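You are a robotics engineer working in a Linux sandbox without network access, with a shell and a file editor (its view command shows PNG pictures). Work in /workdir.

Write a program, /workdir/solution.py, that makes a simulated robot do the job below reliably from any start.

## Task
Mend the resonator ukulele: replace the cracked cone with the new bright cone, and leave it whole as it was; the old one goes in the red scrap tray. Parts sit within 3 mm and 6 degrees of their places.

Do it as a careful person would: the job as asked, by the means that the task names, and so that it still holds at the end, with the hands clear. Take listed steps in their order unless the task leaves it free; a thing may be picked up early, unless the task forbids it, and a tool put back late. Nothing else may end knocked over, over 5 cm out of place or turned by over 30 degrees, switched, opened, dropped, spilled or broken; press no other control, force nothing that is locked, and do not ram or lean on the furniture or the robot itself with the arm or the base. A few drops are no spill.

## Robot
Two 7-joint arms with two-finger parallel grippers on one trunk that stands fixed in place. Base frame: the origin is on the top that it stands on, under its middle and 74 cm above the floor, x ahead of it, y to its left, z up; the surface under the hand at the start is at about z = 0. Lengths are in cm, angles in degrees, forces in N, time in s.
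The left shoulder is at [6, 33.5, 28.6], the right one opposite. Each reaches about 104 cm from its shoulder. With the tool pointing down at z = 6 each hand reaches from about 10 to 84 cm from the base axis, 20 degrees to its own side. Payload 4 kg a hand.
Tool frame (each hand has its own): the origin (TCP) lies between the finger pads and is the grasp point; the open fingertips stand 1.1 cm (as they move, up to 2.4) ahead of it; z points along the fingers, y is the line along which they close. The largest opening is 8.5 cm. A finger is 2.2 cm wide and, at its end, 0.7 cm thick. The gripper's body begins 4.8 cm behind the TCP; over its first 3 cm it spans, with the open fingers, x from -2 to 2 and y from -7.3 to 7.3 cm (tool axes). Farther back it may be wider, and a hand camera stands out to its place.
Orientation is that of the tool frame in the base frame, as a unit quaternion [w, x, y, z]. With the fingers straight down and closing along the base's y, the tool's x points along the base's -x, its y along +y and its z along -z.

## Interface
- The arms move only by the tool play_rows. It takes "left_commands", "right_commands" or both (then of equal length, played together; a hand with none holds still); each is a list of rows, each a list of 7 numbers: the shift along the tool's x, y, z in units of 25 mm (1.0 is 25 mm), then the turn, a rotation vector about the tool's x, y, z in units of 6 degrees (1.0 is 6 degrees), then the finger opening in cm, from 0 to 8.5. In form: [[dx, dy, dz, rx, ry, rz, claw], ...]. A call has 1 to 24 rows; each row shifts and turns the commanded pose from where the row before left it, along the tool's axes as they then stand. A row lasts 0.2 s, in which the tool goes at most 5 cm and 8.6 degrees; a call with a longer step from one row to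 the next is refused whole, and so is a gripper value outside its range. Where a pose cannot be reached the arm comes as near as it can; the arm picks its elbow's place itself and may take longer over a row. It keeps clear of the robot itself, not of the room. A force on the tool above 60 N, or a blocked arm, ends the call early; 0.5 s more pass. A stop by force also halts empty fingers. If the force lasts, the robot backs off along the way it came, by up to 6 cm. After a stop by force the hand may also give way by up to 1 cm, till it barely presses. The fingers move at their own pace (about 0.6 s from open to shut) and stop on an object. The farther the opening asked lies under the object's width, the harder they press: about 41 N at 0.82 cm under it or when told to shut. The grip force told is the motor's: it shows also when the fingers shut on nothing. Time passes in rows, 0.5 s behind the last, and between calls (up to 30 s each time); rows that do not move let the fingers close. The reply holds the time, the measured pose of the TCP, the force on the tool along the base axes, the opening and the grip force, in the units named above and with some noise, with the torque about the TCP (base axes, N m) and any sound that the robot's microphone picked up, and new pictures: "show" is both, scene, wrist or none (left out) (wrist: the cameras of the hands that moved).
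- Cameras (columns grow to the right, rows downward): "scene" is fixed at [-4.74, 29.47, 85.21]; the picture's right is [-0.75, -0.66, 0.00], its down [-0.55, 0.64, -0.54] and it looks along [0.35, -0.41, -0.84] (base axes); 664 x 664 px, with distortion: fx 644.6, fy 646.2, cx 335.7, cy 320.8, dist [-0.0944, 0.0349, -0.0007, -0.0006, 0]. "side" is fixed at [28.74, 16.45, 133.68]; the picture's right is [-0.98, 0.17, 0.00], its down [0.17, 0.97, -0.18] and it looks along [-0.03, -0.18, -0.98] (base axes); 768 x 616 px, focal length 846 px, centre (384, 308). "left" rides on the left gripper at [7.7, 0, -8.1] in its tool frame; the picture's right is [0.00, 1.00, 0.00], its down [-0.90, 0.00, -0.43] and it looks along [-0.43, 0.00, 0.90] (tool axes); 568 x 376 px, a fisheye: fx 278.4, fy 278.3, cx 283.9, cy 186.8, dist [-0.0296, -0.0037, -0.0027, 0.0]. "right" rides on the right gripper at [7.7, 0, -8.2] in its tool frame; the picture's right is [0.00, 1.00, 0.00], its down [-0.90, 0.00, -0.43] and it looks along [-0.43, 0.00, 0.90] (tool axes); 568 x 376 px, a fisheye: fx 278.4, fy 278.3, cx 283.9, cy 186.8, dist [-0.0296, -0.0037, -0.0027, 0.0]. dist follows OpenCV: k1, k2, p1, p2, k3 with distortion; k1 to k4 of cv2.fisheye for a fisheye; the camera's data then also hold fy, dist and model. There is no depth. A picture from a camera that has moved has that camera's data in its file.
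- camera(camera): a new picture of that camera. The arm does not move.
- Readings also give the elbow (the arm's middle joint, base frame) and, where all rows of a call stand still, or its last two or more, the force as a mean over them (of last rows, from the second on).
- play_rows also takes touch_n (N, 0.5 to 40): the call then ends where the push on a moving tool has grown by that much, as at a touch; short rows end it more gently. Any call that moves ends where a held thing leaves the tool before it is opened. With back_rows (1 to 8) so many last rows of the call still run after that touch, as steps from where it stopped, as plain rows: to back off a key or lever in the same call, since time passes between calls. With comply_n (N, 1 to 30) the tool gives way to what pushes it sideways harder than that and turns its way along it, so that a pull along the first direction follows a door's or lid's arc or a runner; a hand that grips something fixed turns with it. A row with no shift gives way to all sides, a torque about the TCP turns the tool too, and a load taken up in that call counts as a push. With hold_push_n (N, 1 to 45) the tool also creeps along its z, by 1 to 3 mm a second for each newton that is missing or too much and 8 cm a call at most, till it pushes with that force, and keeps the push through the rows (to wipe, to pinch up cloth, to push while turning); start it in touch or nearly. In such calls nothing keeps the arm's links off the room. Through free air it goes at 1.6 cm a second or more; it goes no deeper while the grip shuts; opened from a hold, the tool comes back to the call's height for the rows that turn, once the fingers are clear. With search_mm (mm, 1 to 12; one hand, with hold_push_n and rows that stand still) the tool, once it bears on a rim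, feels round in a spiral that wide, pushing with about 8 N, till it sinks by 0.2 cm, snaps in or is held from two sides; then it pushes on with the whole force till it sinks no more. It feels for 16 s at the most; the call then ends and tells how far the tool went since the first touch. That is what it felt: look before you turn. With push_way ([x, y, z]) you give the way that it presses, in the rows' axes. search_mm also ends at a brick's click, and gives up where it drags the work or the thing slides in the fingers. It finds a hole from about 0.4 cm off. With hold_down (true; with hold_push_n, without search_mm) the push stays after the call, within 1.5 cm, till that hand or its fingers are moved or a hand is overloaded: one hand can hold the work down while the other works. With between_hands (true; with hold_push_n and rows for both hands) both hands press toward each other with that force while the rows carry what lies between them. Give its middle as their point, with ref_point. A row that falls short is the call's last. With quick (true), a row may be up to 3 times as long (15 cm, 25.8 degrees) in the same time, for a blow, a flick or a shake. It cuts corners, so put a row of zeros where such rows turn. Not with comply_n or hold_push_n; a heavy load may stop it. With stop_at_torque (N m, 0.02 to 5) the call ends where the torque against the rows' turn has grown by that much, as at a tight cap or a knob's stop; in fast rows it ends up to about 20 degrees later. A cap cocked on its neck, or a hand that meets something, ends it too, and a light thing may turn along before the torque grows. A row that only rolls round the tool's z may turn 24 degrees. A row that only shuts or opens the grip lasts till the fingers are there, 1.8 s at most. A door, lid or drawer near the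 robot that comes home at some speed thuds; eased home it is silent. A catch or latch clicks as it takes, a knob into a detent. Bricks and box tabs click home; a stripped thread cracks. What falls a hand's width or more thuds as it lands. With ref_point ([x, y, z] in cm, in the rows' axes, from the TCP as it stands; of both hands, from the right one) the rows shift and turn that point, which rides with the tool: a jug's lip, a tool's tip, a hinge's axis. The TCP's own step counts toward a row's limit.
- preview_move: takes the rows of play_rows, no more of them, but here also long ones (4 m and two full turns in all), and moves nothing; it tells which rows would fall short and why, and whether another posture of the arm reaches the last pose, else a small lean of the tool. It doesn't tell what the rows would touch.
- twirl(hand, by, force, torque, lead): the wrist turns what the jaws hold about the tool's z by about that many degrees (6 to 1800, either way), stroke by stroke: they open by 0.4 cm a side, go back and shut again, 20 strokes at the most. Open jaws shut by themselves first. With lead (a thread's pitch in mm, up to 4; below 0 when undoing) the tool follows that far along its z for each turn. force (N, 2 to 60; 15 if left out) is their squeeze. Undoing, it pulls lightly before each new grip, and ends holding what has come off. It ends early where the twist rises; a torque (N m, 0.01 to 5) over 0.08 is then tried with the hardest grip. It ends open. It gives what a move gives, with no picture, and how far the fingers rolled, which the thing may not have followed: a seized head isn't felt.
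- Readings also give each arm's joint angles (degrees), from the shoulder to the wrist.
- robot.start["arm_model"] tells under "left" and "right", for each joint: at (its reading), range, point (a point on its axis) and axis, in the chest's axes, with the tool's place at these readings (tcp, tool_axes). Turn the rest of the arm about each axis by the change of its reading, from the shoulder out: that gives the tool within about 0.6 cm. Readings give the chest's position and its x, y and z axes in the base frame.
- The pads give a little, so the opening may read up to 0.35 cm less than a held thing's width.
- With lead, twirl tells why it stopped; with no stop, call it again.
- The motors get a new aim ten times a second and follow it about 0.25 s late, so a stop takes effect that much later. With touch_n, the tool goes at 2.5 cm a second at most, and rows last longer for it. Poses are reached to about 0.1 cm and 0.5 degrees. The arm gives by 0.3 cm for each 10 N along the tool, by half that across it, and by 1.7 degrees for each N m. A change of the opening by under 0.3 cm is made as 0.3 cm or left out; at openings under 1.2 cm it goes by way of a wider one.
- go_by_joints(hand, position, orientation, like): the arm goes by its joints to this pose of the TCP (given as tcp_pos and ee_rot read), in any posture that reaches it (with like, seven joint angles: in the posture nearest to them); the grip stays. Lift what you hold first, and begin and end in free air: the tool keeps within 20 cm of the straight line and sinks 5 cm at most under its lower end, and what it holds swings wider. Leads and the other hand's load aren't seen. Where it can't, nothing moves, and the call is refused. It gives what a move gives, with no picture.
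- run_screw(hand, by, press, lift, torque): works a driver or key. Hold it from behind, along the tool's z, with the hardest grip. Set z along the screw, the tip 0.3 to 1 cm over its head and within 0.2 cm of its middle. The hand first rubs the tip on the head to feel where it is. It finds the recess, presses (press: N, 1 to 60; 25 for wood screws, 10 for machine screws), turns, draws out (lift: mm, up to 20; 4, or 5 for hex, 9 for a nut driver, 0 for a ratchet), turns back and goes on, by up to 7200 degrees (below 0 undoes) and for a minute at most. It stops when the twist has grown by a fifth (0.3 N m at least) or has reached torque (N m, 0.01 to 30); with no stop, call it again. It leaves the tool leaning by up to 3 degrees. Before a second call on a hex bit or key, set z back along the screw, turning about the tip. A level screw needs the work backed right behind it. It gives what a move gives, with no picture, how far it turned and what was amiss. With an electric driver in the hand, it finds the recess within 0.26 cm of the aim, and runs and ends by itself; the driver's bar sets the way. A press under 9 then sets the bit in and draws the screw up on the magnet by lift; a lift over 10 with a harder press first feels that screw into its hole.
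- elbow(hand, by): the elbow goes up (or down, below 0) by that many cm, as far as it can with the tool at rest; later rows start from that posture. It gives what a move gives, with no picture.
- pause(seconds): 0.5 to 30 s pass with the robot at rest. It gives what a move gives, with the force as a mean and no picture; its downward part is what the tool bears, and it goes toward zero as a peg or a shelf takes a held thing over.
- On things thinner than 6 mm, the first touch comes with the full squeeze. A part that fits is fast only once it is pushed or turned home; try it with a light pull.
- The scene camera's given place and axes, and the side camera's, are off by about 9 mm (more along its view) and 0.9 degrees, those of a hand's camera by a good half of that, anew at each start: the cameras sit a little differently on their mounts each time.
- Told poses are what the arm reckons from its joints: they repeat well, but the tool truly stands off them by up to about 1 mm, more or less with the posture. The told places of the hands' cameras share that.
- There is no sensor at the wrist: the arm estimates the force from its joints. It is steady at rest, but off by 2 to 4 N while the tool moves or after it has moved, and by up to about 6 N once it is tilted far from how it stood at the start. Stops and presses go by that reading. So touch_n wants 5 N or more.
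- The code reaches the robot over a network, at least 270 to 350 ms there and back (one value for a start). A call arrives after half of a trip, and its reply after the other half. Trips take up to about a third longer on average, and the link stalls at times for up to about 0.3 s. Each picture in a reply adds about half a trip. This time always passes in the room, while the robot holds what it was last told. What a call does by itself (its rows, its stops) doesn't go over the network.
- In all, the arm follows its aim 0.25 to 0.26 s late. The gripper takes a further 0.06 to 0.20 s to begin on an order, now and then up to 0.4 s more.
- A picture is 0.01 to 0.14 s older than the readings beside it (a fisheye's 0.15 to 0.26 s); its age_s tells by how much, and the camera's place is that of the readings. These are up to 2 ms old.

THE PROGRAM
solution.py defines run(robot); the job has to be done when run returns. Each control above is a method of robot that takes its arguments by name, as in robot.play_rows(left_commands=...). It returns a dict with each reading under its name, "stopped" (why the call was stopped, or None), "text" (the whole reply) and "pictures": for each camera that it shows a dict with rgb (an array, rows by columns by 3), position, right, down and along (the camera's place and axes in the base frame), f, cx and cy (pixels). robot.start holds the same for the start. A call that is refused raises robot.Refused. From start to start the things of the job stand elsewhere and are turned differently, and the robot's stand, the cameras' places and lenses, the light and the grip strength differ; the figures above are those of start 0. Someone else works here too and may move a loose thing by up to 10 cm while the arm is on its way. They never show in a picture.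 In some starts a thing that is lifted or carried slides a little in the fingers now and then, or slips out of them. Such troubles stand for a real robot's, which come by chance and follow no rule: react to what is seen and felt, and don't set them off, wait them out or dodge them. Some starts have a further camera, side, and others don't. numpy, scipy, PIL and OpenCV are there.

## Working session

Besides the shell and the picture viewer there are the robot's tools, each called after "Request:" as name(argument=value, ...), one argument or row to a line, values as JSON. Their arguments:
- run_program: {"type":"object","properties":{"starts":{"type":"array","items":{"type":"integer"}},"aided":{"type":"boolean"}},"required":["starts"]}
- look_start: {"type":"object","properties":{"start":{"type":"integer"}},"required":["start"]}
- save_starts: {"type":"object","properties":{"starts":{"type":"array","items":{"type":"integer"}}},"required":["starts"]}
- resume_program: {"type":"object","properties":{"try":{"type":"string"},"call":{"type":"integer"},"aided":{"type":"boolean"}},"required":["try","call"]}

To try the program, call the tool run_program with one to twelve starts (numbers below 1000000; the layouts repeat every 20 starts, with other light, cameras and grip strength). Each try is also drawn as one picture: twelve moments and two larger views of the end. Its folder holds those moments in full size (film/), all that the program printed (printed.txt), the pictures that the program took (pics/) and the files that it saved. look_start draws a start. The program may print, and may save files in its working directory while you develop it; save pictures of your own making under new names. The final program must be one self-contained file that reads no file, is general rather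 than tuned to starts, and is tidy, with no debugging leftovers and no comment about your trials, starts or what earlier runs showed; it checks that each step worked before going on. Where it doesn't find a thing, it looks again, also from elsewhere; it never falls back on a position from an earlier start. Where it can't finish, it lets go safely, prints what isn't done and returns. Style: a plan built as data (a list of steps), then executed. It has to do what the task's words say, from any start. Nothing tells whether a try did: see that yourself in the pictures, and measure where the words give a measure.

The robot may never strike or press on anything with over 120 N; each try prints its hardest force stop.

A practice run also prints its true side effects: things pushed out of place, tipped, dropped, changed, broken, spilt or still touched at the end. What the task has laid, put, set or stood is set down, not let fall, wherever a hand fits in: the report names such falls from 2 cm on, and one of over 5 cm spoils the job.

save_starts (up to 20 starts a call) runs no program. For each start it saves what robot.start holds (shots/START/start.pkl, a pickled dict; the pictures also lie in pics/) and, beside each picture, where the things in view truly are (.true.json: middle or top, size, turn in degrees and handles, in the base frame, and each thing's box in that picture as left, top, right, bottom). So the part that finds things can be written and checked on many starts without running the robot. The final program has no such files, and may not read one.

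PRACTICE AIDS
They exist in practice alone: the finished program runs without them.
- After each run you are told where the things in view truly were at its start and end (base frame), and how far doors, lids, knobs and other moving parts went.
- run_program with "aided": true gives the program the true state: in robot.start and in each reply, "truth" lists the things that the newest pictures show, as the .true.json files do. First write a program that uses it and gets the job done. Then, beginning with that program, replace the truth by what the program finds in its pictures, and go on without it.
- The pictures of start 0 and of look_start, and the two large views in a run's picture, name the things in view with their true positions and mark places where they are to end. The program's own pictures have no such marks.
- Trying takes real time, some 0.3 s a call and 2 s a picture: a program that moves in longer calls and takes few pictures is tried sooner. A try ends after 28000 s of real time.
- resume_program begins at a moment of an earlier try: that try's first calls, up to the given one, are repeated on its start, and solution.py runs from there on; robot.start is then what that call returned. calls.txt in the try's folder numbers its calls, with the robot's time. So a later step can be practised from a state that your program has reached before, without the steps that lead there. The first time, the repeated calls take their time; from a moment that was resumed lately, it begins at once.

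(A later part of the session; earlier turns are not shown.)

```bash
cd /workdir && cat dev/p4_bench.py
```

```text
# ------------------------------------------------------------------------------------ bench

TALL = 28.0                             # whatever is neither bare top nor part of the job counts as this high
CELLS = np.stack(np.meshgrid(np.arange(-10.0, 90.0), np.arange(-70.0, 80.0), 0.0, indexing="ij"), -1)[:, :, 0]


def hand_points(opening):
    """Points on the fingers, the gripper, its camera and the wrist, in the tool frame."""
    body = [(10.0, y, z) for y in (-2.5, 2.5) for z in (-6.5, -11.0)]
    return np.vstack([*finger_hulls(opening), body, circle(4.5, -13.0, 8), circle(5.5, -22.0, 8)])


def part_points(part):
    """Points on the underside of a part."""
    return np.vstack([circle(part.radius, 0, 20), circle(0.6 * part.radius, 0, 10), circle(0.2 * part.radius, 0, 4)])


class Bench:
    """Where the things of the job are, and how much room there is round them."""

    def __init__(self):
        self.places = {}
        self.rooms = np.full(CELLS.shape[:2], 99.0)
        self.latched = True             # whether the cover plate is fast in the ukulele

    def hear(self, sounds):
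        """The cover plate snaps when it goes home and pops when it comes loose."""
        if "snap" in sounds or "pop" in sounds:
            self.latched = sounds.rfind("snap") > sounds.rfind("pop")

    def chart(self, views):
        """Map the bare top, each cell from the view that looks down on it most steeply."""
        pixels = [view.project(CELLS) for view in views]
        steep = np.array([unit(v.camera.p - CELLS)[..., 2] * v.shows(CELLS, p) for v, p in zip(views, pixels)])
        hues = np.choose(steep.argmax(0)[..., None], [v.read(v.hues, p) for v, p in zip(views, pixels)])
        seen, off = steep.max(0) > 0.5, self.off_things(CELLS)
        top = np.median(hues[seen & (off > 3) & (off < 8)], axis=0)
        low = seen & (np.linalg.norm(hues - top, axis=2) < 0.15) | (off < 3.0)
        self.rooms = ndimage.distance_transform_edt(~ndimage.binary_opening(~low, np.ones((3, 3))))

    def fell(self, part, pose):
        """Until it is seen again, a dropped part is taken to lie level under where it was lost."""
        self.places[part] = level(*pose.p[:2], self.height(pose.p[None], 0.0, part)[0], pose.yaw)

    def room(self, points):
        """Distance to the nearest tall thing."""
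        cells = np.moveaxis((points - CELLS[0, 0])[..., :2], -1, 0)
        return ndimage.map_coordinates(self.rooms, cells, order=1, mode="nearest")

    def solids(self, points, but):
        """The things as upright prisms: for each, how far the points lie outside its outline, and its top."""
        for thing, pose in self.places.items():
            local = pose.inverse()(points)
            if thing is UKULELE:
                wood = off_wood(local)
                yield wood, BODY_TOP
                yield np.maximum(wood, np.abs(local[..., 0]) - 2.8), thing.height       # neck and tailpiece
            elif thing is TRAY:
                yield np.abs(local[..., :2]).max(-1) - thing.radius, thing.height
            elif thing is not but:
                for radius, height in np.array([(1.0, 0.6), (0.4, 1.0)]) * (thing.radius, thing.height):
                    top = pose(circle(radius, height))
                    yield flat_length(points - top.mean(0)) - radius, top[:, 2].max()

    def off_things(self, points, but=None):
        in_well = flat_length(points - self.places[UKULELE].p) - UKULELE.radius
        return np.min([in_well] + [off for off, _ in self.solids(points, but)], axis=0)

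    def height(self, points, margin, but=None):
        """Height of the things of the job within the margin of each point."""
        tops = [top * ramp(off, margin + 0.5, margin - 0.5) for off, top in self.solids(points, but)]
        return np.max(tops + [np.zeros(points.shape[:-1])], axis=0)

    def crowding(self, points, but=None):
        """How badly a set of points on the hand crowds the things round it."""
        tall = np.minimum(3.0 - self.room(points), TALL - points[..., 2])
        low = self.height(points, 0.7, but) + 0.2 - points[..., 2]
        return np.maximum(tall, 0).max(-1) ** 2 + np.maximum(low, 0).max(-1) + np.maximum(low, 0).mean(-1)

    def spots(self, part, chains):
        """Bare places for a part, each with a cost: near, roomy and well within reach is best."""
        cells = CELLS[::2, ::2].reshape(-1, 3)
        room, off = self.room(cells) - part.radius, self.off_things(cells, part) - part.radius
        reach = np.max([chain.spare_reach(cells) for chain in chains], axis=0)
        way = flat_length(cells - self.places[part].p) + flat_length(cells - self.places[UKULELE].p)
        cramped = np.maximum(6 - room, 0) + 0.7 * np.maximum(6 - off, 0)
        costs = 0.1 * way + cramped + 0.5 * np.maximum(8 - reach, 0)
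        free = np.nonzero((room > 1.5) & (off > 1.5) & (reach > 0))[0]
        return [(costs[k], cells[k]) for k in sorted(free, key=costs.__getitem__)[:40]]

    def way(self, arm, goal):
        """Tool poses toward the goal: round tall things, and just high enough over the others."""
        start, chain = arm.aim, arm.chain
        points, gap = hand_points(arm.opening), 3.0
        if arm.holding:                 # carried low, a part does not fall far if it slips
            points, gap = np.vstack([points, arm.hold(part_points(arm.holding))]), min(arm.holding.radius / 2, 2.0)
        share = np.linspace(0, 1, int(4 + np.dot(start.gap(goal), (0.4, 0.1))))
        aside = np.stack(np.meshgrid(np.arange(-24, 25, 4), np.arange(-24, 25, 4), 0), -1).reshape(-1, 1, 3)
        places = start.p + np.outer(share, goal.p - start.p) + aside * np.sin(np.pi * share)[:, None]

        # The wrist rolls evenly, the way round which its range allows.
        joints, bearings = chain.solve(goal), chain.bearing(places)
        if joints is None:
            raise Trouble(f"the {arm.hand} hand cannot reach {np.round(goal.p)}")
        roll, wanted = hand_yaw(goal.R) - hand_yaw(start.R), (joints[6] - arm.joints[6]) * chain.axes[0, 2]
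        roll -= bearings[0, -1] - bearings[0, 0]
        roll += 360 * np.round((wanted - roll) / 360)
        yaws = hand_yaw(start.R) + bearings - bearings[:, :1] + roll * share
        first, last = (Pose(np.zeros(3), turn("z", -hand_yaw(end.R)) @ end.R) for end in (start, goal))
        turns = turn("z", yaws.reshape(-1, 1)).reshape(*yaws.shape, 3, 3) @ [first.toward(last, s).R for s in share]

        swept = places[:, :, None] + points @ turns.transpose(0, 1, 3, 2)
        lifts = np.maximum((self.height(swept, gap, arm.holding) + gap - swept[..., 2]).max(-1), 0)
        lifts = np.maximum(ndimage.maximum_filter1d(places[..., 2] + lifts, 3), places[..., 2]) - places[..., 2]
        tight = np.maximum(np.minimum(3.5 - self.room(swept), TALL - swept[..., 2] - lifts[..., None]), 0).max(-1)
        short = np.maximum(2.0 - chain.spare_reach(places - WRIST * turns[..., 2]), 0)
        length = np.linalg.norm(np.diff(places, axis=1), axis=2).sum(1)
        best = np.argmin(length + 4 * lifts.mean(1) + 30 * (tight ** 2 + short ** 2).mean(1))
        return [Pose(p + lift * UP, R) for p, lift, R in zip(places[best], lifts[best], turns[best])]
```

```bash
cd /workdir && cat dev/p5_job.py; cat dev/hook.py
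```

```text
# -------------------------------------------------------------------------------------- job

# High places from which the hands overlook the top; each arm comes and goes by its first one.
LOOKOUTS = {"left": [hand_down([34, 18, 33]), hand_down([46, 36, 33], 35), hand_down([24, -5, 33])],
            "right": [hand_down([27, -5, 33]), hand_down([42, -14, 33]), hand_down([30, 12, 33])]}
# Views of the seated cover plate for the left camera, as x, y, z and yaw; the right one's are mirrored.
CALIBRATION = [(0, 0, 14.6, 0), (-2, -7, 9.6, 0), (-5, 4, 11.6, 45), (0, -1, 9.1, 90)]
HOVER = 8.0
TOUCH = 6.0
LEANS = (0, -15, 15, -30, 30)
# Where an upturned biscuit changes hands, and the pose of the hand that takes it, in its own frame.
MEETING = (38.0, 5.0, 42.0)
FAR_SIDE = level(0, 0, UPTURNED.height - fingertip(UPTURNED.width), 180)
# Shut fingertips on the edge of the ukulele's top, with the hand leaning outward.
STEADYING = (hand_down([10.0, 0, BODY_TOP + 0.1], 180) * Pose([0, 0, 0], turn("y", -20))).backed(2.4)

Transfer = namedtuple("Transfer", "cost arm hold goal")


def holds(part, lean):
    """The ways to hold a part from above with the hand at this lean, as its poses in the tool frame."""
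    tips = (part.grip - 2.4 + 1.1 * abs(np.sin(np.radians(lean)))) * UP
    return [Pose(tips, turn("z", yaw) @ turn("y", 180 + lean)).backed(2.4).inverse()
            for yaw in range(0, 360, part.period or 15)]


def reaches(arm, tool):
    """Whether the arm gets to the pose and can back off from it."""
    return all(arm.chain.solve(tool.backed(by)) is not None for by in (0.0, HOVER))


class Job:
    """The steps of the repair. Only one arm at a time is out over the top."""

    def __init__(self, robot):
        self.bench = Bench()
        self.places = self.bench.places
        self.arms = [Arm(robot, hand, self.bench) for hand in HANDS]
        self.arm = None

    # ------------------------------------------------------------------------ getting about

    def idle_arm(self):
        return next(arm for arm in self.arms if arm is not self.arm)

    def go(self, arm, tool):
        if arm is not self.arm:
            self.withdraw()
            arm.swing_to(LOOKOUTS[arm.hand][0])
            self.arm = arm
        if not arm.aim.near(tool, 0.05):
            arm.move(*self.bench.way(arm, tool), tool)

    def withdraw(self):
        if self.arm:
            self.go(self.arm, LOOKOUTS[self.arm.hand][0])
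            self.arm.swing(REST_JOINTS)
            self.arm = None

    def strains(self, arm, tools, part=None):
        """How awkward each tool pose is: crowded, leaning, far round on the wrist or barely in reach."""
        p, R = np.array([tool.p for tool in tools]), np.array([tool.R for tool in tools])
        points = p[:, None] + hand_points(part.opening if part else arm.opening) @ R.transpose(0, 2, 1)
        wrist = p - WRIST * R[:, :, 2]
        roll = arm.chain.side * (hand_yaw(R) - arm.chain.bearing(wrist)) % 360
        lean = np.degrees(np.arccos(np.clip(-R[:, 2, 2], -1, 1)))
        outward = flat_length(p - arm.chain.shoulder) - flat_length(wrist - arm.chain.shoulder)
        return (self.bench.crowding(points, part) + lean / 10 + np.maximum(np.abs(outward) - 8, 0) / 3
                + np.abs(roll - 50) / 90 + 0.2 * np.maximum(20 - roll, 0)
                + np.maximum(3 - arm.chain.spare_reach(wrist), 0) ** 2 / 2 + 3.0 * (arm is not self.arm))

    def over(self, point, arms):
        """The arm and the pose from which it best looks down on a point."""
        tools = [hand_down(point + (dx, dy, 14.0), yaw) for yaw in range(0, 360, 15)
                 for dx, dy in ((0, 0), (-5, 0), (5, 0), (0, -5), (0, 5))]
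        options = [(cost + flat_length(tool.p - point) / 3, arm, tool)
                   for arm in arms for cost, tool in zip(self.strains(arm, tools), tools)]
        for _, arm, tool in sorted(options, key=lambda option: option[0])[:60]:
            if arm.chain.solve(tool) is not None:
                return arm, tool
        raise Trouble(f"no hand gets over {np.round(point)}")

    # ------------------------------------------------------------------------------ looking

    def look_twice(self, arm, tool):
        """Views from beside the pose and from the pose itself, which together tell heights well."""
        sides = [tool.shifted(by * tool.R[:, 1]) for by in (-5.0, 5.0)]
        sides = [sides[k] for k in np.argsort(self.strains(arm, sides)) if arm.chain.solve(sides[k]) is not None]
        views = []
        for pose in sides[:1] + [tool]:
            self.go(arm, pose)
            views.append(arm.look())
        return views

    def spot(self, thing, views, within=15.0):
        """Note the thing's place if the views show it."""
        pose = find(views, thing, self.places[thing], within)
        if pose is not None:
            self.places[thing] = pose
        return pose is not None

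    def sighting(self, thing, views, guess, within):
        """The form and the pose in which the views show a thing on open ground, or None for both."""
        for form in BISCUIT_FORMS if thing in BISCUIT_FORMS else [thing]:
            pose = find(views, form, guess, within)
            if pose is not None and self.bench.room(pose.p[None]) > 2.0:
                return form, pose
        return None, None

    def search(self, thing):
        """Look for a thing that is not where it was, from round that place and from the lookouts."""
        last, arms = self.places[thing], sorted(self.arms, key=lambda arm: arm is not self.arm)
        arm, tool = self.over(last.p, arms)
        posts = [(arm, tool.backed(HOVER) if reaches(arm, tool) else tool)]
        posts += [(arm, tool) for arm in arms for tool in LOOKOUTS[arm.hand]]
        for arm, tool in posts:
            self.go(arm, tool)
            arm.jaws(8.5)
            form, pose = self.sighting(thing, self.look_twice(arm, tool), last, 25.0 + flat_length(tool.p - last.p))
            if form:
                form, pose = self.sighting(thing, self.look_twice(*self.over(pose.p, self.arms)), pose, 10.0)
            if form:
                del self.places[thing]
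                self.places[form] = pose
                if form is not thing:
                    raise Trouble("the biscuit has tumbled over")
                return
        raise Trouble(f"the {thing.name} is nowhere to be seen")

    def inspect(self, thing, arm):
        """Measure a thing from above; returns the views."""
        for _ in range(2):
            views = self.look_twice(*self.over(self.places[thing].p + WELL_FLOOR * UP * (thing is UKULELE), [arm]))
            if self.spot(thing, views):
                return views
            self.search(thing)
        raise Trouble(f"the {thing.name} is not seen clearly")

    def check_grip(self):
        """See how the held part sits in the fingers now; of the biscuit they hide too much for that."""
        arm, part = self.arm, self.arm.holding
        if part in BISCUIT_FORMS:
            return
        views = [arm.look()]
        for pitch, slide in product((0, -10, 10), (0.0, 0.7, 1.4)):
            guess = arm.tool * Pose([0, 0, 0], turn("y", pitch)) * arm.hold
            pose = fit(views, part, guess.shifted(-slide * UP), 12.0)
            if shares(views, part, pose)[0] > 0.65:
                arm.hold = arm.tool.inverse() * pose
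                return

    # ----------------------------------------------------------------------------- handling

    def endings(self, arm, part, hold, goals):
        """The goals, best first, with the strain of setting the part down there added to their costs."""
        tool = hold.inverse()
        costs = self.strains(arm, [goal * tool for _, goal in goals], part) + [cost for cost, _ in goals]
        return [(costs[k], goals[k][1]) for k in np.argsort(costs)]

    def choose(self, part, goals, failures=()):
        """The arm, the hold and the goal that make the easiest transfer; approaches that failed come last."""
        options, pose = [], self.places[part]
        for arm, lean in product(self.arms, LEANS):
            ways = holds(part, lean)
            tools = [pose * hold.inverse() for hold in ways]
            repeats = [sum(tool.backed(HOVER).gap(failed)[0] < 1.0 for failed in failures) for tool in tools]
            costs = self.strains(arm, tools, part) + abs(lean) / 6 + 15.0 * np.array(repeats)
            for k in np.argsort(costs)[:6]:
                ends = self.endings(arm, part, ways[k], goals)
                options += [Transfer(costs[k] + cost, arm, ways[k], goal) for cost, goal in ends[:5]]
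        for option in sorted(options, key=lambda option: option.cost):
            if all(reaches(option.arm, end * option.hold.inverse()) for end in (pose, option.goal)):
                return option
        raise Trouble(f"no hand can take the {part.name} where it has to go")

    def take(self, part, goals):
        """Close in on the part, looking again on the way, and lift it; returns the goal chosen for it."""
        failures = []
        for _ in range(7):
            _, arm, hold, goal = self.choose(part, goals(), failures)
            planned = self.places[part]
            self.go(arm, (planned * hold.inverse()).backed(HOVER))
            arm.jaws(part.opening)
            views = self.look_twice(arm, arm.aim)
            if not self.spot(part, views):
                self.search(part)
            elif self.places[part].near(planned, 2.0):
                approach = (self.places[part] * hold.inverse()).backed(HOVER)
                if self.close_in(part, hold, views):
                    self.lift()
                    return goal
                failures.append(approach)
                arm.jaws(part.opening)
                arm.move(arm.aim.backed(HOVER), step=1.5)
        raise Trouble(f"the {part.name} could not be gripped")

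    def close_in(self, part, hold, views):
        """Lower the jaws round the part and grip it, unless a last look shows that it has moved."""
        arm, seen = self.arm, self.places[part]
        if arm.move((seen * hold.inverse()).backed(2.5), step=1.5, touch=12.0):
            return False
        views = views + [arm.look()]
        if not self.spot(part, views[-1:]) or flat_length(self.places[part].p - seen.p) > 0.4:
            return False
        pose = self.places[part] = find(views, part, seen) or seen
        arm.move((pose * hold.inverse()).backed(2.0))
        arm.move(pose * hold.inverse(), step=0.5, touch=8.0)
        return arm.grip(part, pose)

    def lift(self):
        """Ease the gripped part free; one that lies under the neck is drawn out sideways first."""
        arm, part, ukulele = self.arm, self.arm.holding, self.places[UKULELE]
        local = ukulele.inverse() * self.places[part]
        under = local(part_points(part))
        if ((off_neck(under) < 0.5) & (off_body(under) > 0) & (under[:, 2] < 2.0)).any():
            away = unit(from_neck(local.p)) * (part.radius + 2.0 - off_neck(local.p))
            arm.move(arm.aim.shifted(0.3 * UP), arm.aim.shifted(0.3 * UP + ukulele.R @ away), step=0.8)
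        arm.move(arm.aim.shifted(1.2 * UP), step=0.4)
        if part is COVER and self.bench.latched:
            arm.move(arm.aim.shifted(-1.2 * UP), step=0.4)
            self.pull_free()
        self.check_grip()

    def pull_free(self):
        """Pull the gripped plate out of its catch while the other hand holds the ukulele down by its edge."""
        arm, helper = self.arm, self.idle_arm()
        yaws = helper.chain.side * np.array([45, 70, 110, 135])
        tools = [self.places[UKULELE].spun(yaw) * STEADYING for yaw in yaws]
        tools = [tools[k] for k in np.argsort(self.strains(helper, tools)) if reaches(helper, tools[k])]
        try:
            if tools:
                helper.jaws(0.0)
                helper.swing_to(tools[0].backed(HOVER))
                helper.move(tools[0].shifted(1.5 * UP), step=1.5)
                helper.move(tools[0].shifted(-0.5 * UP), step=0.2, touch=TOUCH)
                helper.push(30.0, hold_down=True)
                foot = arm.tool.p[2]
                for _ in range(5):
                    arm.rise(0.35)
                    self.bench.latched &= arm.tool.p[2] < foot + 1.4
                    if not self.bench.latched:
                        return
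                arm.rise(-1.75)
            self.release()
            raise Trouble("the cover plate does not come loose")
        finally:
            if helper.aim.p[2] < 12.0:
                helper.rise(2.5)
                helper.move(helper.aim.backed(HOVER), step=1.5)
            helper.swing(REST_JOINTS)
            helper.jaws(8.5)

    def line_up(self, pose):
        """Bring the held part to the pose from above, minding how it sits in the fingers."""
        arm = self.arm
        for _ in range(3):
            self.check_grip()
            tool = pose * arm.hold.inverse()
            if arm.aim.near(tool, 0.4):
                break
            arm.move(tool.at_height(max(tool.p[2], arm.aim.p[2])))
            if arm.move(tool, step=0.5, touch=8.0):
                arm.move(arm.aim.shifted(UP))
        arm.move(tool, step=0.5, touch=8.0)

    def lower(self, goal, sink):
        """Lower the held part onto the goal; returns how far above it the part came to rest."""
        arm = self.arm
        self.line_up(goal.shifted((sink + 1.0) * UP))
        touched = arm.move(goal.shifted(-0.8 * UP) * arm.hold.inverse(), step=0.2, touch=TOUCH)
        return (arm.tool * arm.hold).p[2] - goal.p[2] if touched else np.inf

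    def put(self, goal, sink=0.0):
        """Set the held part down at the goal; where it stays on the rim of a seat, try closely round that."""
        arm, part, heights = self.arm, self.arm.holding, {}
        arm.move(*self.bench.way(arm, goal * arm.hold.inverse()), step=2.0)
        for place in [goal] + [goal.shifted(by) for by in circle(0.22, 0, 6) if sink]:
            heights[place] = self.lower(place, sink)
            if heights[place] < (0.3 if sink else 0.9):
                return self.release()
            arm.move(arm.aim.shifted(UP), step=0.5)
        # A part that has slid down in the fingers unseen seems to rest high even in its place.
        lowest = min(heights, key=heights.get)
        if heights[lowest] > 0.9 or self.lower(lowest, sink) > 0.9:
            raise Trouble(f"the {part.name} does not go down into its place")
        self.release()

    def release(self):
        arm, part = self.arm, self.arm.holding
        arm.holding, self.places[part] = None, arm.tool * arm.hold
        arm.move(arm.aim.shifted(0.1 * UP))
        arm.jaws(max(part.opening, arm.held_width + 2.0))
        arm.move(arm.aim.backed(HOVER), step=1.5)

    def free_hand(self):
        """Set down what is still held, close by if there is room, and back off."""
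        arm = self.arm
        if arm and arm.holding:
            try:
                goals = self.endings(arm, arm.holding, arm.hold, self.parking(arm.holding))
< truncated lines 303-306 >
...   arm.move(arm.aim.at_height(2.0), step=0.3, touch=TOUCH)
                    self.release()
        if arm and arm.aim.p[2] < 16.0:
            arm.move(arm.aim.at_height(16.0), step=1.5)

    def turn_over(self):
        """Pass the upturned biscuit to the other hand, which takes its rim from the far side with crossed jaws."""
        self.take(UPTURNED, lambda: [(0.0, self.places[UPTURNED])])
        giver, taker = self.arm, self.idle_arm()
        hold = Pose(giver.hold.p, tilt_onto(-giver.hold.R[:, 2]) @ turn("y", 180))
        pose = Pose(MEETING, turn("x", -90 * giver.chain.side))
        offers = [pose.spun(angle) * hold.inverse() for angle in (90, -90)]
        tools = {giver: max(offers, key=lambda tool: round(tool.backed(WRIST).p[2])), taker: pose * FAR_SIDE}
        self.go(giver, LOOKOUTS[giver.hand][0])
        try:
            giver.swing_to(tools[giver])
            taker.jaws(UPTURNED.opening)
            taker.swing_to(tools[taker].backed(5.0))
            taker.move(tools[taker], step=0.8)
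            if not taker.grip(UPTURNED, pose * Pose(BISCUIT.height * UP, turn("x", 180))):
                raise Trouble("the biscuit did not change hands")
            self.arm, giver.holding, taker.holding = taker, None, BISCUIT
            self.places[BISCUIT] = self.places.pop(UPTURNED)
        finally:
            empty = self.idle_arm()
            if empty.aim.near(tools[empty], 5.0):
                empty.jaws(UPTURNED.opening)
                empty.move(tools[empty].backed(5.0), step=1.5)
            empty.swing(REST_JOINTS)
            self.arm.swing_to(LOOKOUTS[self.arm.hand][0])

    # -------------------------------------------------------------------------------- goals

    def spins(self, part, pose):
        """The pose at every yaw, costing more the farther the part has to be turned."""
        return [(abs(spin) / 90, level(*pose, self.places[part].yaw + spin)) for spin in range(-180, 180, 15)]

    def parking(self, part):
        """Places to set a part aside. The biscuit stays on the ukulele: falling off its edge, it would roll."""
        ukulele = self.places[UKULELE]
        if part is BISCUIT and off_body(ukulele.inverse()(self.places[part].p)) < 0:
            return self.spins(part, ukulele(FRETBOARD))
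        spots = self.bench.spots(part, [arm.chain for arm in self.arms])
        if not spots:
            raise Trouble(f"there is no room to set the {part.name} down")
        return [(cost + more, goal) for cost, place in spots for more, goal in self.spins(part, place)[::2]]

    def seat_of(self, part):
        """Where a part belongs. The biscuit's play in the cone makes up for some of the cone's in the well."""
        ukulele = self.places[UKULELE]
        middle = (ukulele.p + 2 * self.places[BRIGHT].p) / 3 if part is BISCUIT else ukulele.p
        return level(*middle[:2], SEATS[part].height, ukulele.yaw)

    def seats(self, part):
        """The part's seat as it was and, at a cost, turned in the ways that look the same."""
        return [(abs(spin) / 10, self.seat_of(part).spun(spin)) for spin in range(-180, 180, part.period or 15)]

    def seated(self, part, views):
        if not self.spot(part, views):
            return False
        off = self.seat_of(part).inverse() * self.places[part]
        turned = abs(wrap(off.yaw, part.period)) if part.period else 0.0
        return max(flat_length(off.p), abs(off.p[2]), part.radius * np.radians(off.tilt)) < 0.28 and turned < 4.0

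    # -------------------------------------------------------------------------------- steps

    def clear_view(self):
        for arm in self.arms:
            x, y, z = arm.aim.p
            arm.move(Pose([x, np.clip(y, -30, 30), z], arm.aim.R))
        self.arms[0].swing(REST_JOINTS)

    def adjust_cameras(self):
        for arm in self.arms[::-1]:
            for tool in LOOKOUTS[arm.hand]:
                self.go(arm, tool)
                cover = find([arm.look()], COVER, self.places.get(COVER, level(*tool.p[:2], 0.0)), 60.0)
                if cover is not None:
                    break
            else:
                raise Trouble("the cover plate is nowhere to be seen")
            cover, views = level(*cover.p[:2], SEATS[COVER].height, cover.yaw), []
            for x, y, z, yaw in CALIBRATION:
                self.go(arm, hand_down(cover.p + (x, y * arm.chain.side, z), yaw * arm.chain.side))
                views.append(arm.look())
            self.places[COVER] = calibrate(views, cover)

    def survey(self):
        arm, cover, views = self.arms[0], self.places[COVER], []
        for tool in LOOKOUTS[arm.hand]:
            self.go(arm, tool)
            views.append(arm.look())
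        found = [find(views, WHOLE_UKULELE, cover.at_height(0.0).spun(angle)) for angle in (0, 180)]
        found = [pose for pose in found if pose is not None]
        if not found:
            raise Trouble("the ukulele's neck is not seen")
        ukulele = self.places[UKULELE] = max(found, key=lambda pose: shares(views, WHOLE_UKULELE, pose).mean())
        for part in (COVER, BISCUIT, CRACKED):
            self.places[part] = ukulele.at_height(SEATS[part].height)
        for view in views:
            view.ukulele = ukulele
        for thing in (TRAY, BRIGHT):
            self.places[thing] = ukulele
            if not any(self.spot(thing, views[:k + 1], 60.0) for k in range(len(views))[::-1]):
                self.search(thing)
        self.bench.chart(views)

    def set_aside(self, part):
        goal = self.take(part, lambda: self.parking(part))
        self.put(goal)
        if not self.spot(part, [self.arm.look()]) or not self.places[part].near(goal, 2.0):
            raise Trouble(f"the {part.name} does not lie where it was put")

    def scrap(self, part):
        def goals():
            return self.spins(part, self.places[TRAY].p + TRAY_FLOOR * UP)

        self.inspect(TRAY, self.choose(part, goals()).arm)
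        self.put(self.take(part, goals))
        views = self.inspect(TRAY, self.arm)
        off = self.spot(part, views) and self.places[TRAY].inverse() * self.places[part]
        if not off or np.abs(off.p - TRAY_FLOOR * UP).max() > 1.3 or off.tilt > 5:
            raise Trouble(f"the {part.name} does not lie flat in the tray")

    def seat(self, part):
        if flat_length(self.places[part].p - self.places[UKULELE].p) < WELL_RADIUS + part.radius + 1.0:
            self.set_aside(part)
        base = SEATS[part].base
        views = self.inspect(UKULELE, self.choose(part, self.seats(part)).arm)
        if base and not self.seated(base, views):
            raise Unseated(base)
        self.put(self.take(part, lambda: self.seats(part)), SEATS[part].sink)
        if not self.seated(part, self.look_twice(self.arm, self.arm.aim)):
            raise Trouble(f"the {part.name} does not sit in its place")

    def press_home(self, part):
        """Push on the middle of the strap with shut fingers until the plate snaps in."""
        arm, pose = self.arm, self.places[part]
        tools = [pose * hand_down([0, 0, part.height + fingertip(0.0)], yaw) for yaw in (0, 180)]
        tool = tools[np.argmin(self.strains(arm, tools, part))]
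        self.go(arm, tool.backed(4.0))
        arm.jaws(0.0)
        arm.move(tool.backed(0.8), step=1.0)
        for force in (22.0, 30.0):
            if not self.bench.latched:
                arm.move(tool.backed(-0.5), step=0.2, touch=TOUCH)
                arm.push(force)
                arm.rise(2.5)
        arm.move(tool.backed(HOVER), step=1.5)
        arm.jaws(part.opening)
        if not self.seated(part, self.look_twice(arm, arm.aim)) or not self.bench.latched:
            raise Unseated(part)

    def recover(self):
        self.free_hand()
        if UPTURNED in self.places:
            self.turn_over()
            self.free_hand()


# ------------------------------------------------------------------------------------- plan

Step = namedtuple("Step", "words action things")

PLAN = [
    Step("clear the view", Job.clear_view, ()),
    Step("adjust the hand cameras on the cover plate", Job.adjust_cameras, ()),
    Step("find the things and the free room", Job.survey, ()),
    Step("lift off the cover plate", Job.set_aside, (COVER,)),
    Step("lift off the biscuit", Job.set_aside, (BISCUIT,)),
    Step("lay the cracked cone in the red tray", Job.scrap, (CRACKED,)),
    Step("set the bright cone in the well", Job.seat, (BRIGHT,)),
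    Step("set the biscuit on the cone", Job.seat, (BISCUIT,)),
    Step("put the cover plate back", Job.seat, (COVER,)),
    Step("press the cover plate home", Job.press_home, (COVER,)),
    Step("take the hands away", Job.withdraw, ()),
]
RECOVER = Step("recover from the setback", Job.recover, ())
MOST_SETBACKS = 6                       # for any one step


def run(robot):
    job, todo, setbacks = Job(robot), list(PLAN), Counter()
    while todo and MOST_SETBACKS not in setbacks.values():
        step = todo[0]
        try:
            step.action(job, *step.things)
            print("done:", todo.pop(0).words)
        except Trouble as trouble:
            setbacks[step] += 1
            print(f"setback ({step.words}): {trouble}")
            if isinstance(trouble, Unseated):
                todo.insert(0, next(s for s in PLAN if s.action is Job.seat and s.things == (trouble.part,)))
            if step is not RECOVER:
                todo.insert(0, RECOVER)
    if todo:
        try:
            job.free_hand()
            job.withdraw()
        except Trouble as trouble:
            print("the hands could not be cleared:", trouble)
        print("not done:", "; ".join(step.words for step in todo))


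# ======================= development logging (not part of the final program) =======================
import pickle as _pickle, time as _time, traceback as _tb
np.set_printoptions(precision=2, suppress=True, linewidth=200)
_LOG = open('log.txt', 'w', buffering=1); _DATA = []; _T = {}; _S = dict(n=0, t=0)
def _log(*a): print(f"[{_S['n']:3d} {_S['t']:6.1f}]", *a, file=_LOG)
_NAME = {'standing biscuit': 'bridge biscuit', 'upturned biscuit': 'bridge biscuit', 'cover plate': 'cover plate', 'biscuit': 'bridge biscuit', 'cracked cone': 'cracked cone', 'bright cone': 'bright cone', 'red tray': 'red scrap tray', 'ukulele': 'resonator ukulele'}
def _err(thing, pose):
    t = _T.get(_NAME[thing.name])
    if t is None or pose is None: return ''
    c = pose([0, 19, 3.5] if thing.name == 'ukulele' else [0, 0, thing.height / 2])
    return f"err {c - t['centre']} true tilt {t['tilt']} yaw {wrap(t['yaw'] + 90):.0f}"
def _p(pose): return None if pose is None else f"{pose.p} tilt {pose.tilt:.1f} yaw {pose.yaw:.1f}"
_call = Arm.call
def _call2(self, control, **kw):
    _S['n'] += 1
    try: return _call(self, control, **kw)
    finally:
        r = self.reply; _S['t'] = r['t']
        for t in r.get('truth', []):
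            if 'centre' in t: _T[t['name']] = t
        extra = [l[:110] for l in r['text'].split('\n') if not l.startswith(('left', 'right', 'chest', 't:', 'taken', 'stops so far')) and 'changed by as much' not in l]
        if extra: _log('   text', control, extra, self.tool.p)
Arm.call = _call2
_look = Arm.look
def _look2(self):
    r = self.robot.camera(camera=self.hand); _S['n'] += 1
    for t in r.get('truth', []):
        if 'centre' in t: _T[t['name']] = t
    v = View(r['pictures'][self.hand], self, self.bench.places.get(UKULELE)); v.k = len(_DATA)
    _DATA.append(dict(n=_S['n'], hand=self.hand, pic=r['pictures'][self.hand], tool=(self.tool.p, self.tool.R), width=self.width, mount=self.mount, white=self.white,
                      truth=dict(_T), places={t.name: (p.p, p.R) for t, p in self.bench.places.items()}, holding=self.holding and self.holding.name))
    return v
Arm.look = _look2
_find = find
def find(views, thing, guess, within=0.0):
    t0 = _time.time(); pose = _find(views, thing, guess, within)
    _log('  find', thing.name + ('*' if thing is UPTURNED else ''), [v.k for v in views], _p(pose), '' if pose is None else shares(views, thing, pose), _err(thing, pose), f'{_time.time() - t0:.1f}s')
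    return pose
def _wrap(name, after=None):
    f = getattr(Job, name)
    def g(self, *a, **kw):
        if after is None: _log(name.upper(), *[x.name for x in a if isinstance(x, Thing)])
        t0 = _time.time()
        try: out = f(self, *a, **kw)
        except Trouble as e: _log('  !!', name, e); raise
        if after: after(self, a, out, _time.time() - t0)
        return out
    setattr(Job, name, g)
    for k, s in enumerate(PLAN):
        if s.action is f: PLAN[k] = s._replace(action=g)
for _n in 'adjust_cameras survey set_aside scrap seat press_home take put search free_hand turn_over pull_free'.split(): _wrap(_n)
_wrap('choose', lambda j, a, o, dt: _log('  choose', o.arm.hand, f'cost {o.cost:.1f} yaw {hand_yaw((j.places[a[0]] * o.hold.inverse()).R):.0f} lean {180 - o.hold.tilt:.0f} ->', _p(o.goal), f'{dt:.1f}s'))
_wrap('check_grip', lambda j, a, o, dt: _log('  grip', len(_DATA) - 1, j.arm.hold.p, f'tilt {180 - j.arm.hold.tilt:.1f} w {j.arm.width}', _err(j.arm.holding, j.arm.tool * j.arm.hold)))
_wrap('seated', lambda j, a, o, dt: _log('  seated', a[0].name, o, _p(j.seat_of(a[0]).inverse() * j.places[a[0]])))
_push = Arm.push
def _push2(self, f, **kw):
    p = self.tool.p; _push(self, f, **kw); _log('  feel' if 'search_mm' in kw else '  push', f, self.tool.p - p, self.reply[self.hand + '_contact_force'])
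Arm.push = _push2
_release = Job.release
def _release2(self):
    _log('  release', _p(self.arm.tool * self.arm.hold), _err(self.arm.holding, self.arm.tool * self.arm.hold)); _release(self)
Job.release = _release2
_init = Job.__init__
def _init2(self, robot):
    _init(self, robot); _S['job'] = self
Job.__init__ = _init2
_run = run
def run(robot):
    global print
    real = print
    def quiet(*a, **kw):
        if 'file' in kw: return real(*a, **kw)
        _log('PRINT', *a)
        if a[0] != 'done:' and _S.setdefault('said', 0) < 6: real(*[str(x)[:130] for x in a]); _S['said'] += 1
    print = quiet
    try: _run(robot)
    except Exception: real(_tb.format_exc()); _log(_tb.format_exc())
    _pickle.dump(_DATA, open('data.pkl', 'wb'))
    _pickle.dump(dict(start={k: v for k, v in robot.start.items() if k != 'pictures'}, rooms=_S['job'].bench.rooms, allcams={a.hand: (a.mount, a.white) for a in _S['job'].arms}), open('state.pkl', 'wb'))
_rise = Arm.rise
def _rise2(self, by):
    _rise(self, by); _log('  rise', self.hand, by, self.tool.p, self.reply[self.hand + '_contact_force'], self.bench.latched)
Arm.rise = _rise2
_wrap('lower', lambda j, a, o, dt: _log('  lower', a[0].p, f'{o:.2f}', 'HIGH' if o > 0.3 else ''))
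_grip = Arm.grip
def _grip2(self, part, pose):
    at = pose.inverse()(self.tool.p); ok = _grip(self, part, pose)
    if not ok: _log('  GRIP FAILED width', self.width, 'tcp in part', at, 'force', self.reply[self.hand + '_contact_force'])
    return ok
Arm.grip = _grip2
```

```bash
cd /workdir && ./build.sh hook.py && cat tmp/an.py tmp/fin.py && cat tmp/drops.sh && ls runs | tail -5
```

```text
1552 ../solution.py
import re,sys,glob,numpy as np
for d in sorted(glob.glob('runs/'+sys.argv[1])):
    out=[];on=False
    for l in open(d+'/log.txt'):
        l=re.sub(r' +',' ',l.strip());keep=False
        if 'done: adjust the hand' in l: on=True
        m=re.search(r'err \[([^]]*)\]',l)
        if m and on:
            e=np.abs(np.array(m.group(1).split(),float));keep=e[:2].max()>(.45 if 'tray' in l else .22) or e[2]>.33
        if re.search(r'HIGH|SEARCH|PULL_FREE|TURN_OVER|PRINT setback|not done|False|Traceback|thud|stops so far|limit',l) and 'rise' not in l: keep=True
        if 'None' in l and 'ukulele' not in l: keep=True
        if 'left the tool' in l: keep=True;l=l[:14]+' LEFT TOOL '+l[-22:]
        if keep: out.append(re.sub(r'\[[\d. ]{14,}\] err','err',l)[:150])
    if out: print('==',d[5:]);print('\n'.join(out[:int(sys.argv[2]) if len(sys.argv)>2 else 10]))
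import sys,glob,pickle,numpy as np
np.set_printoptions(precision=2,suppress=True,linewidth=200)
for d in sorted(sum((glob.glob('runs/'+g) for g in sys.argv[1:]),[])):
    try: D=pickle.load(open(d+'/data.pkl','rb'))
    except Exception as e: continue
    T=D[-1]['truth']
    if not T: continue
    u=T['resonator ukulele'];a=np.radians(u['yaw']+90)
    W=np.array(u['centre'][:2])-19*np.array([-np.sin(a),np.cos(a)])
    u0=[x['truth'] for x in D if 'resonator ukulele' in x['truth']][0]['resonator ukulele']
    c={k:np.array(T[n]['centre'][:2]) for k,n in (('cone','bright cone'),('bis','bridge biscuit'),('cov','cover plate'))}
    W0=np.array(u0['centre'][:2])-(0,19)
    print(d[5:].ljust(13),'uke moved',np.array(u['centre'][:2])-u0['centre'][:2],u['yaw'],'cone',c['cone']-W0,'bis',c['bis']-W0,'cov',c['cov']-W0,'| bis-cone %.2f'%np.linalg.norm(c['bis']-c['cone']), 'bis-W %.2f'%np.linalg.norm(c['bis']-W0))
#!/bin/bash
# drops.sh RUN CALL 'specs'
cd /workdir; python3 dev/mkresume.py $1 $2 "job.bench.latched=False" 0:1 >/dev/null
echo "_SPECS = $3" >> solution.py; cat dev/drops.py >> solution.py; python3 -m py_compile solution.py && echo built
035_start200
036_start129
036_start141
036_start203
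036_start211
```

Request:
run_program(
  starts=[300,301,302,303,304,305,306,307,308,309,310,311],
  aided=true,
)

```text
start 300: the program ran to its end; ended at 409 s after 221 calls; force stops 0; side effects: none; picture: runs/037_start300/film.png
truly, at the start (base frame, cm): bright cone middle [27.3, 16.5, 1.6], turned -90.0 degrees; bridge biscuit middle [39.8, -4.5, 7.2], turned -90.0 degrees; cover plate middle [39.8, -4.5, 7.4], turned -90.0 degrees; cracked cone middle [39.8, -4.5, 5.0], turned -90.0 degrees; red scrap tray top [31.3, -28.0, 0.4], turned 90.0 degrees; red scrap tray middle [31.3, -28.0, 1.0], turned -90.0 degrees; resonator ukulele middle [39.8, 14.5, 3.5], turned -90.0 degrees; ukulele leaflet middle [62.6, 2.9, 13.3], turned -91.0 degrees
truly, at the end (base frame, cm): bright cone middle [39.7, -4.4, 5.0], turned -90.0 degrees; bridge biscuit middle [39.7, -4.4, 7.2], turned -90.0 degrees; cover plate middle [39.8, -4.5, 7.4], turned -90.0 degrees; cracked cone middle [31.4, -28.0, 2.0], turned -90.0 degrees; red scrap tray top [31.3, -28.0, 0.4], turned 90.0 degrees

start 301: the program ran to its end; ended at 388 s after 215 calls; force stops 0; side effects: none; picture: runs/037_start301/film.png
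truly, at the start (base frame, cm): bright cone middle [27.3, 11.5, 1.6], turned -90.0 degrees; bridge biscuit middle [39.8, -9.5, 7.2], turned -90.0 degrees; cover plate middle [39.8, -9.5, 7.4], turned -90.0 degrees; cracked cone middle [39.8, -9.5, 5.0], turned -90.0 degrees; red scrap tray top [31.3, -33.0, 0.4], turned 90.0 degrees; ukulele leaflet middle [61.7, 3.8, 13.3], turned -89.0 degrees; resonator ukulele middle [39.8, 9.5, 3.5], turned -90.0 degrees; red scrap tray middle [31.3, -33.0, 1.0], turned -90.0 degrees
truly, at the end (base frame, cm): bright cone middle [39.7, -9.4, 5.0], turned -90.0 degrees; bridge biscuit middle [39.7, -9.4, 7.2], turned -90.0 degrees; cover plate middle [39.7, -9.5, 7.4], turned -90.0 degrees; cracked cone middle [31.3, -33.0, 2.0], turned -89.0 degrees; red scrap tray top [31.3, -33.0, 0.4], turned 90.0 degrees

start 302: the program ran to its end; ended at 433 s after 226 calls; force stops 0; side effects: none; picture: runs/037_start302/film.png
truly, at the start (base frame, cm): bright cone middle [22.3, 11.5, 1.6], turned -90.0 degrees; bridge biscuit middle [34.8, -9.5, 7.2], turned -90.0 degrees; cover plate middle [34.8, -9.5, 7.4], turned -90.0 degrees; cracked cone middle [34.8, -9.5, 5.0], turned -90.0 degrees; red scrap tray top [26.3, -33.0, 0.4], turned 90.0 degrees; ukulele leaflet middle [57.0, -2.8, 13.3], turned -89.0 degrees; red scrap tray middle [26.3, -33.0, 1.0], turned -90.0 degrees; resonator ukulele middle [34.8, 9.5, 3.5], turned -90.0 degrees
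truly, at the end (base frame, cm): bright cone middle [34.8, -9.5, 5.0], turned -90.0 degrees; bridge biscuit middle [34.8, -9.5, 7.2], turned -90.0 degrees; cover plate middle [34.8, -9.5, 7.4], turned -90.0 degrees; cracked cone middle [26.3, -33.1, 2.0], turned -87.0 degrees; red scrap tray top [26.3, -33.0, 0.4], turned 90.0 degrees

start 303: the program ran to its end; ended at 468 s after 263 calls; force stops 0; side effects: none; picture: runs/037_start303/film.png
truly, at the start (base frame, cm): bright cone middle [27.3, 16.5, 1.6], turned -90.0 degrees; bridge biscuit middle [39.8, -4.5, 7.2], turned -90.0 degrees; cover plate middle [39.8, -4.5, 7.4], turned -90.0 degrees; cracked cone middle [39.8, -4.5, 5.0], turned -90.0 degrees; red scrap tray top [31.3, -28.0, 0.4], turned 90.0 degrees; resonator ukulele middle [39.8, 14.5, 3.5], turned -90.0 degrees; red scrap tray middle [31.3, -28.0, 1.0], turned -90.0 degrees; ukulele leaflet middle [62.4, -1.4, 13.3], turned -91.0 degrees
truly, at the end (base frame, cm): bright cone middle [39.8, -4.5, 5.0], turned -90.0 degrees; bridge biscuit middle [39.8, -4.5, 7.2], turned -90.0 degrees; cover plate middle [39.8, -4.5, 7.4], turned -90.0 degrees; cracked cone middle [31.3, -28.3, 2.0], turned -90.0 degrees; red scrap tray top [31.3, -28.0, 0.4], turned 90.0 degrees
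setback (set the biscuit on the cone): the biscuit slipped out of the fingers

start 304: the program ran to its end; ended at 391 s after 220 calls; force stops 0; side effects: none; picture: runs/037_start304/film.png
truly, at the start (base frame, cm): bright cone middle [27.3, 16.5, 1.6], turned -90.0 degrees; bridge biscuit middle [39.8, -4.5, 7.2], turned -90.0 degrees; cover plate middle [39.8, -4.5, 7.4], turned -90.0 degrees; cracked cone middle [39.8, -4.5, 5.0], turned -90.0 degrees; red scrap tray top [31.3, -28.0, 0.4], turned 90.0 degrees; resonator ukulele middle [39.8, 14.5, 3.5], turned -90.0 degrees; red scrap tray middle [31.3, -28.0, 1.0], turned -90.0 degrees; ukulele leaflet middle [62.4, -0.4, 13.3], turned -93.0 degrees
truly, at the end (base frame, cm): bright cone middle [39.6, -4.5, 5.0], turned -90.0 degrees; bridge biscuit middle [39.6, -4.5, 7.2], turned -90.0 degrees; cover plate middle [39.8, -4.5, 7.4], turned -90.0 degrees; cracked cone middle [31.4, -28.3, 2.0], turned -105.0 degrees; red scrap tray top [31.3, -28.0, 0.4], turned 90.0 degrees

start 305: the program ran to its end; ended at 411 s after 221 calls; force stops 0; side effects: none; picture: runs/037_start305/film.png
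truly, at the start (base frame, cm): bright cone middle [27.3, 16.5, 1.6], turned -90.0 degrees; bridge biscuit middle [39.8, -4.5, 7.2], turned -90.0 degrees; cover plate middle [39.8, -4.5, 7.4], turned -90.0 degrees; cracked cone middle [39.8, -4.5, 5.0], turned -90.0 degrees; red scrap tray top [31.3, -28.0, 0.4], turned 90.0 degrees; resonator ukulele middle [39.8, 14.5, 3.5], turned -90.0 degrees; ukulele leaflet middle [62.4, 3.5, 13.3], turned -90.0 degrees; red scrap tray middle [31.3, -28.0, 1.0], turned -90.0 degrees
truly, at the end (base frame, cm): bright cone middle [39.8, -4.5, 5.0], turned -90.0 degrees; bridge biscuit middle [39.8, -4.5, 7.2], turned -90.0 degrees; cover plate middle [39.8, -4.5, 7.4], turned -90.0 degrees; cracked cone middle [31.3, -28.0, 2.0], turned -105.0 degrees; red scrap tray top [31.3, -28.0, 0.4], turned 90.0 degrees

start 306: the program ran to its end; ended at 441 s after 232 calls; force stops 0; side effects: none; picture: runs/037_start306/film.png
truly, at the start (base frame, cm): bright cone middle [17.3, 16.5, 1.6], turned -90.0 degrees; bridge biscuit middle [29.8, -4.5, 7.2], turned -90.0 degrees; cover plate middle [29.8, -4.5, 7.4], turned -90.0 degrees; cracked cone middle [29.8, -4.5, 5.0], turned -90.0 degrees; red scrap tray top [21.3, -28.0, 0.4], turned 90.0 degrees; ukulele leaflet middle [53.2, 2.0, 13.3], turned -91.0 degrees; resonator ukulele middle [29.8, 14.5, 3.5], turned -90.0 degrees; red scrap tray middle [21.3, -28.0, 1.0], turned -90.0 degrees
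truly, at the end (base frame, cm): bright cone middle [29.9, -4.6, 5.0], turned -92.0 degrees; bridge biscuit middle [29.9, -4.5, 7.2], turned -90.0 degrees; cover plate middle [29.8, -4.5, 7.4], turned -90.0 degrees; cracked cone middle [21.3, -28.1, 2.0], turned -89.0 degrees; red scrap tray top [21.3, -28.0, 0.4], turned 90.0 degrees

start 307: the program ran to its end; ended at 406 s after 218 calls; force stops 0; side effects: none; picture: runs/037_start307/film.png
truly, at the start (base frame, cm): bright cone middle [27.3, 16.5, 1.6], turned -90.0 degrees; bridge biscuit middle [39.8, -4.5, 7.2], turned -90.0 degrees; cover plate middle [39.8, -4.5, 7.4], turned -90.0 degrees; cracked cone middle [39.8, -4.5, 5.0], turned -90.0 degrees; red scrap tray top [31.3, -28.0, 0.4], turned 90.0 degrees; resonator ukulele middle [39.8, 14.5, 3.5], turned -90.0 degrees; ukulele leaflet middle [61.5, -10.4, 13.3], turned -90.0 degrees; red scrap tray middle [31.3, -28.0, 1.0], turned -90.0 degrees
truly, at the end (base frame, cm): bright cone middle [39.7, -4.6, 5.0], turned -98.0 degrees; bridge biscuit middle [39.7, -4.6, 7.2], turned -90.0 degrees; cover plate middle [39.8, -4.5, 7.4], turned -90.0 degrees; cracked cone middle [31.3, -28.3, 2.0], turned -90.0 degrees; red scrap tray top [31.3, -28.0, 0.4], turned 90.0 degrees

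start 308: the program ran to its end; ended at 401 s after 218 calls; force stops 0; side effects: none; picture: runs/037_start308/film.png
truly, at the start (base frame, cm): bright cone middle [27.3, 16.5, 1.6], turned -90.0 degrees; bridge biscuit middle [39.8, -4.5, 7.2], turned -90.0 degrees; cover plate middle [39.8, -4.5, 7.4], turned -90.0 degrees; cracked cone middle [39.8, -4.5, 5.0], turned -90.0 degrees; red scrap tray top [31.3, -28.0, 0.4], turned 90.0 degrees; red scrap tray middle [31.3, -28.0, 1.0], turned -90.0 degrees; resonator ukulele middle [39.8, 14.5, 3.5], turned -90.0 degrees; ukulele leaflet middle [62.0, -4.0, 13.3], turned -89.0 degrees
truly, at the end (base frame, cm): bright cone middle [39.8, -4.3, 5.0], turned -94.0 degrees; bridge biscuit middle [39.8, -4.3, 7.2], turned -90.0 degrees; cover plate middle [39.8, -4.4, 7.4], turned -90.0 degrees; cracked cone middle [31.3, -28.0, 2.0], turned -90.0 degrees; red scrap tray top [31.3, -28.0, 0.4], turned 90.0 degrees

start 309: the program ran to its end; ended at 565 s after 294 calls; force stops 0; side effects: none; picture: runs/037_start309/film.png
truly, at the start (base frame, cm): bright cone middle [22.3, 11.5, 1.6], turned -90.0 degrees; bridge biscuit middle [34.8, -9.5, 7.2], turned -90.0 degrees; cover plate middle [34.8, -9.5, 7.4], turned -90.0 degrees; cracked cone middle [34.8, -9.5, 5.0], turned -90.0 degrees; red scrap tray top [26.3, -33.0, 0.4], turned 90.0 degrees; ukulele leaflet middle [57.2, -2.4, 13.3], turned -92.0 degrees; resonator ukulele middle [34.8, 9.5, 3.5], turned -90.0 degrees; red scrap tray middle [26.3, -33.0, 1.0], turned -90.0 degrees
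truly, at the end (base frame, cm): bright cone middle [34.8, -9.5, 5.0], turned -85.0 degrees; bridge biscuit middle [34.8, -9.5, 7.2], turned -90.0 degrees; cover plate middle [34.8, -9.5, 7.4], turned -90.0 degrees; cracked cone middle [26.5, -33.0, 2.0], turned -90.0 degrees; red scrap tray top [26.3, -33.0, 0.4], turned 90.0 degrees
setback (lift off the biscuit): the biscuit slipped out of the fingers
setback (lift off the biscuit): the biscuit slipped out of the fingers
setback (put the cover plate back): the cover plate slipped out of the fingers

start 310: the program ran to its end; ended at 463 s after 254 calls; force stops 0; side effects: none; picture: runs/037_start310/film.png
truly, at the start (base frame, cm): bright cone middle [17.3, 11.5, 1.6], turned -90.0 degrees; bridge biscuit middle [29.8, -9.5, 7.2], turned -90.0 degrees; cover plate middle [29.8, -9.5, 7.4], turned -90.0 degrees; cracked cone middle [29.8, -9.5, 5.0], turned -90.0 degrees; red scrap tray top [21.3, -33.0, 0.4], turned 90.0 degrees; ukulele leaflet middle [53.2, -1.6, 13.3], turned -91.0 degrees; red scrap tray middle [21.3, -33.0, 1.0], turned -90.0 degrees; resonator ukulele middle [29.8, 9.5, 3.5], turned -90.0 degrees
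truly, at the end (base frame, cm): bright cone middle [29.7, -9.5, 5.0], turned -90.0 degrees; bridge biscuit middle [29.7, -9.4, 7.2], turned -90.0 degrees; cover plate middle [29.8, -9.5, 7.4], turned -90.0 degrees; cracked cone middle [21.3, -33.1, 2.0], turned -119.0 degrees; red scrap tray top [21.3, -33.0, 0.4], turned 90.0 degrees
setback (put the cover plate back): the cover plate slipped out of the fingers

start 311: the program ran to its end; ended at 455 s after 242 calls; force stops 0; side effects: none; picture: runs/037_start311/film.png
truly, at the start (base frame, cm): bright cone middle [17.3, 16.5, 1.6], turned -90.0 degrees; bridge biscuit middle [29.8, -4.5, 7.2], turned -90.0 degrees; cover plate middle [29.8, -4.5, 7.4], turned -90.0 degrees; cracked cone middle [29.8, -4.5, 5.0], turned -90.0 degrees; red scrap tray top [21.3, -28.0, 0.4], turned 90.0 degrees; ukulele leaflet middle [52.8, -7.4, 13.3], turned -91.0 degrees; resonator ukulele middle [29.8, 14.5, 3.5], turned -90.0 degrees; red scrap tray middle [21.3, -28.0, 1.0], turned -90.0 degrees
truly, at the end (base frame, cm): bright cone middle [29.9, -4.6, 5.0], turned -91.0 degrees; bridge biscuit middle [29.9, -4.6, 7.2], turned -90.0 degrees; cover plate middle [29.8, -4.5, 7.4], turned -90.0 degrees; cracked cone middle [21.3, -28.0, 2.0], turned -88.0 degrees; red scrap tray top [21.3, -28.0, 0.4], turned 90.0 degrees
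```

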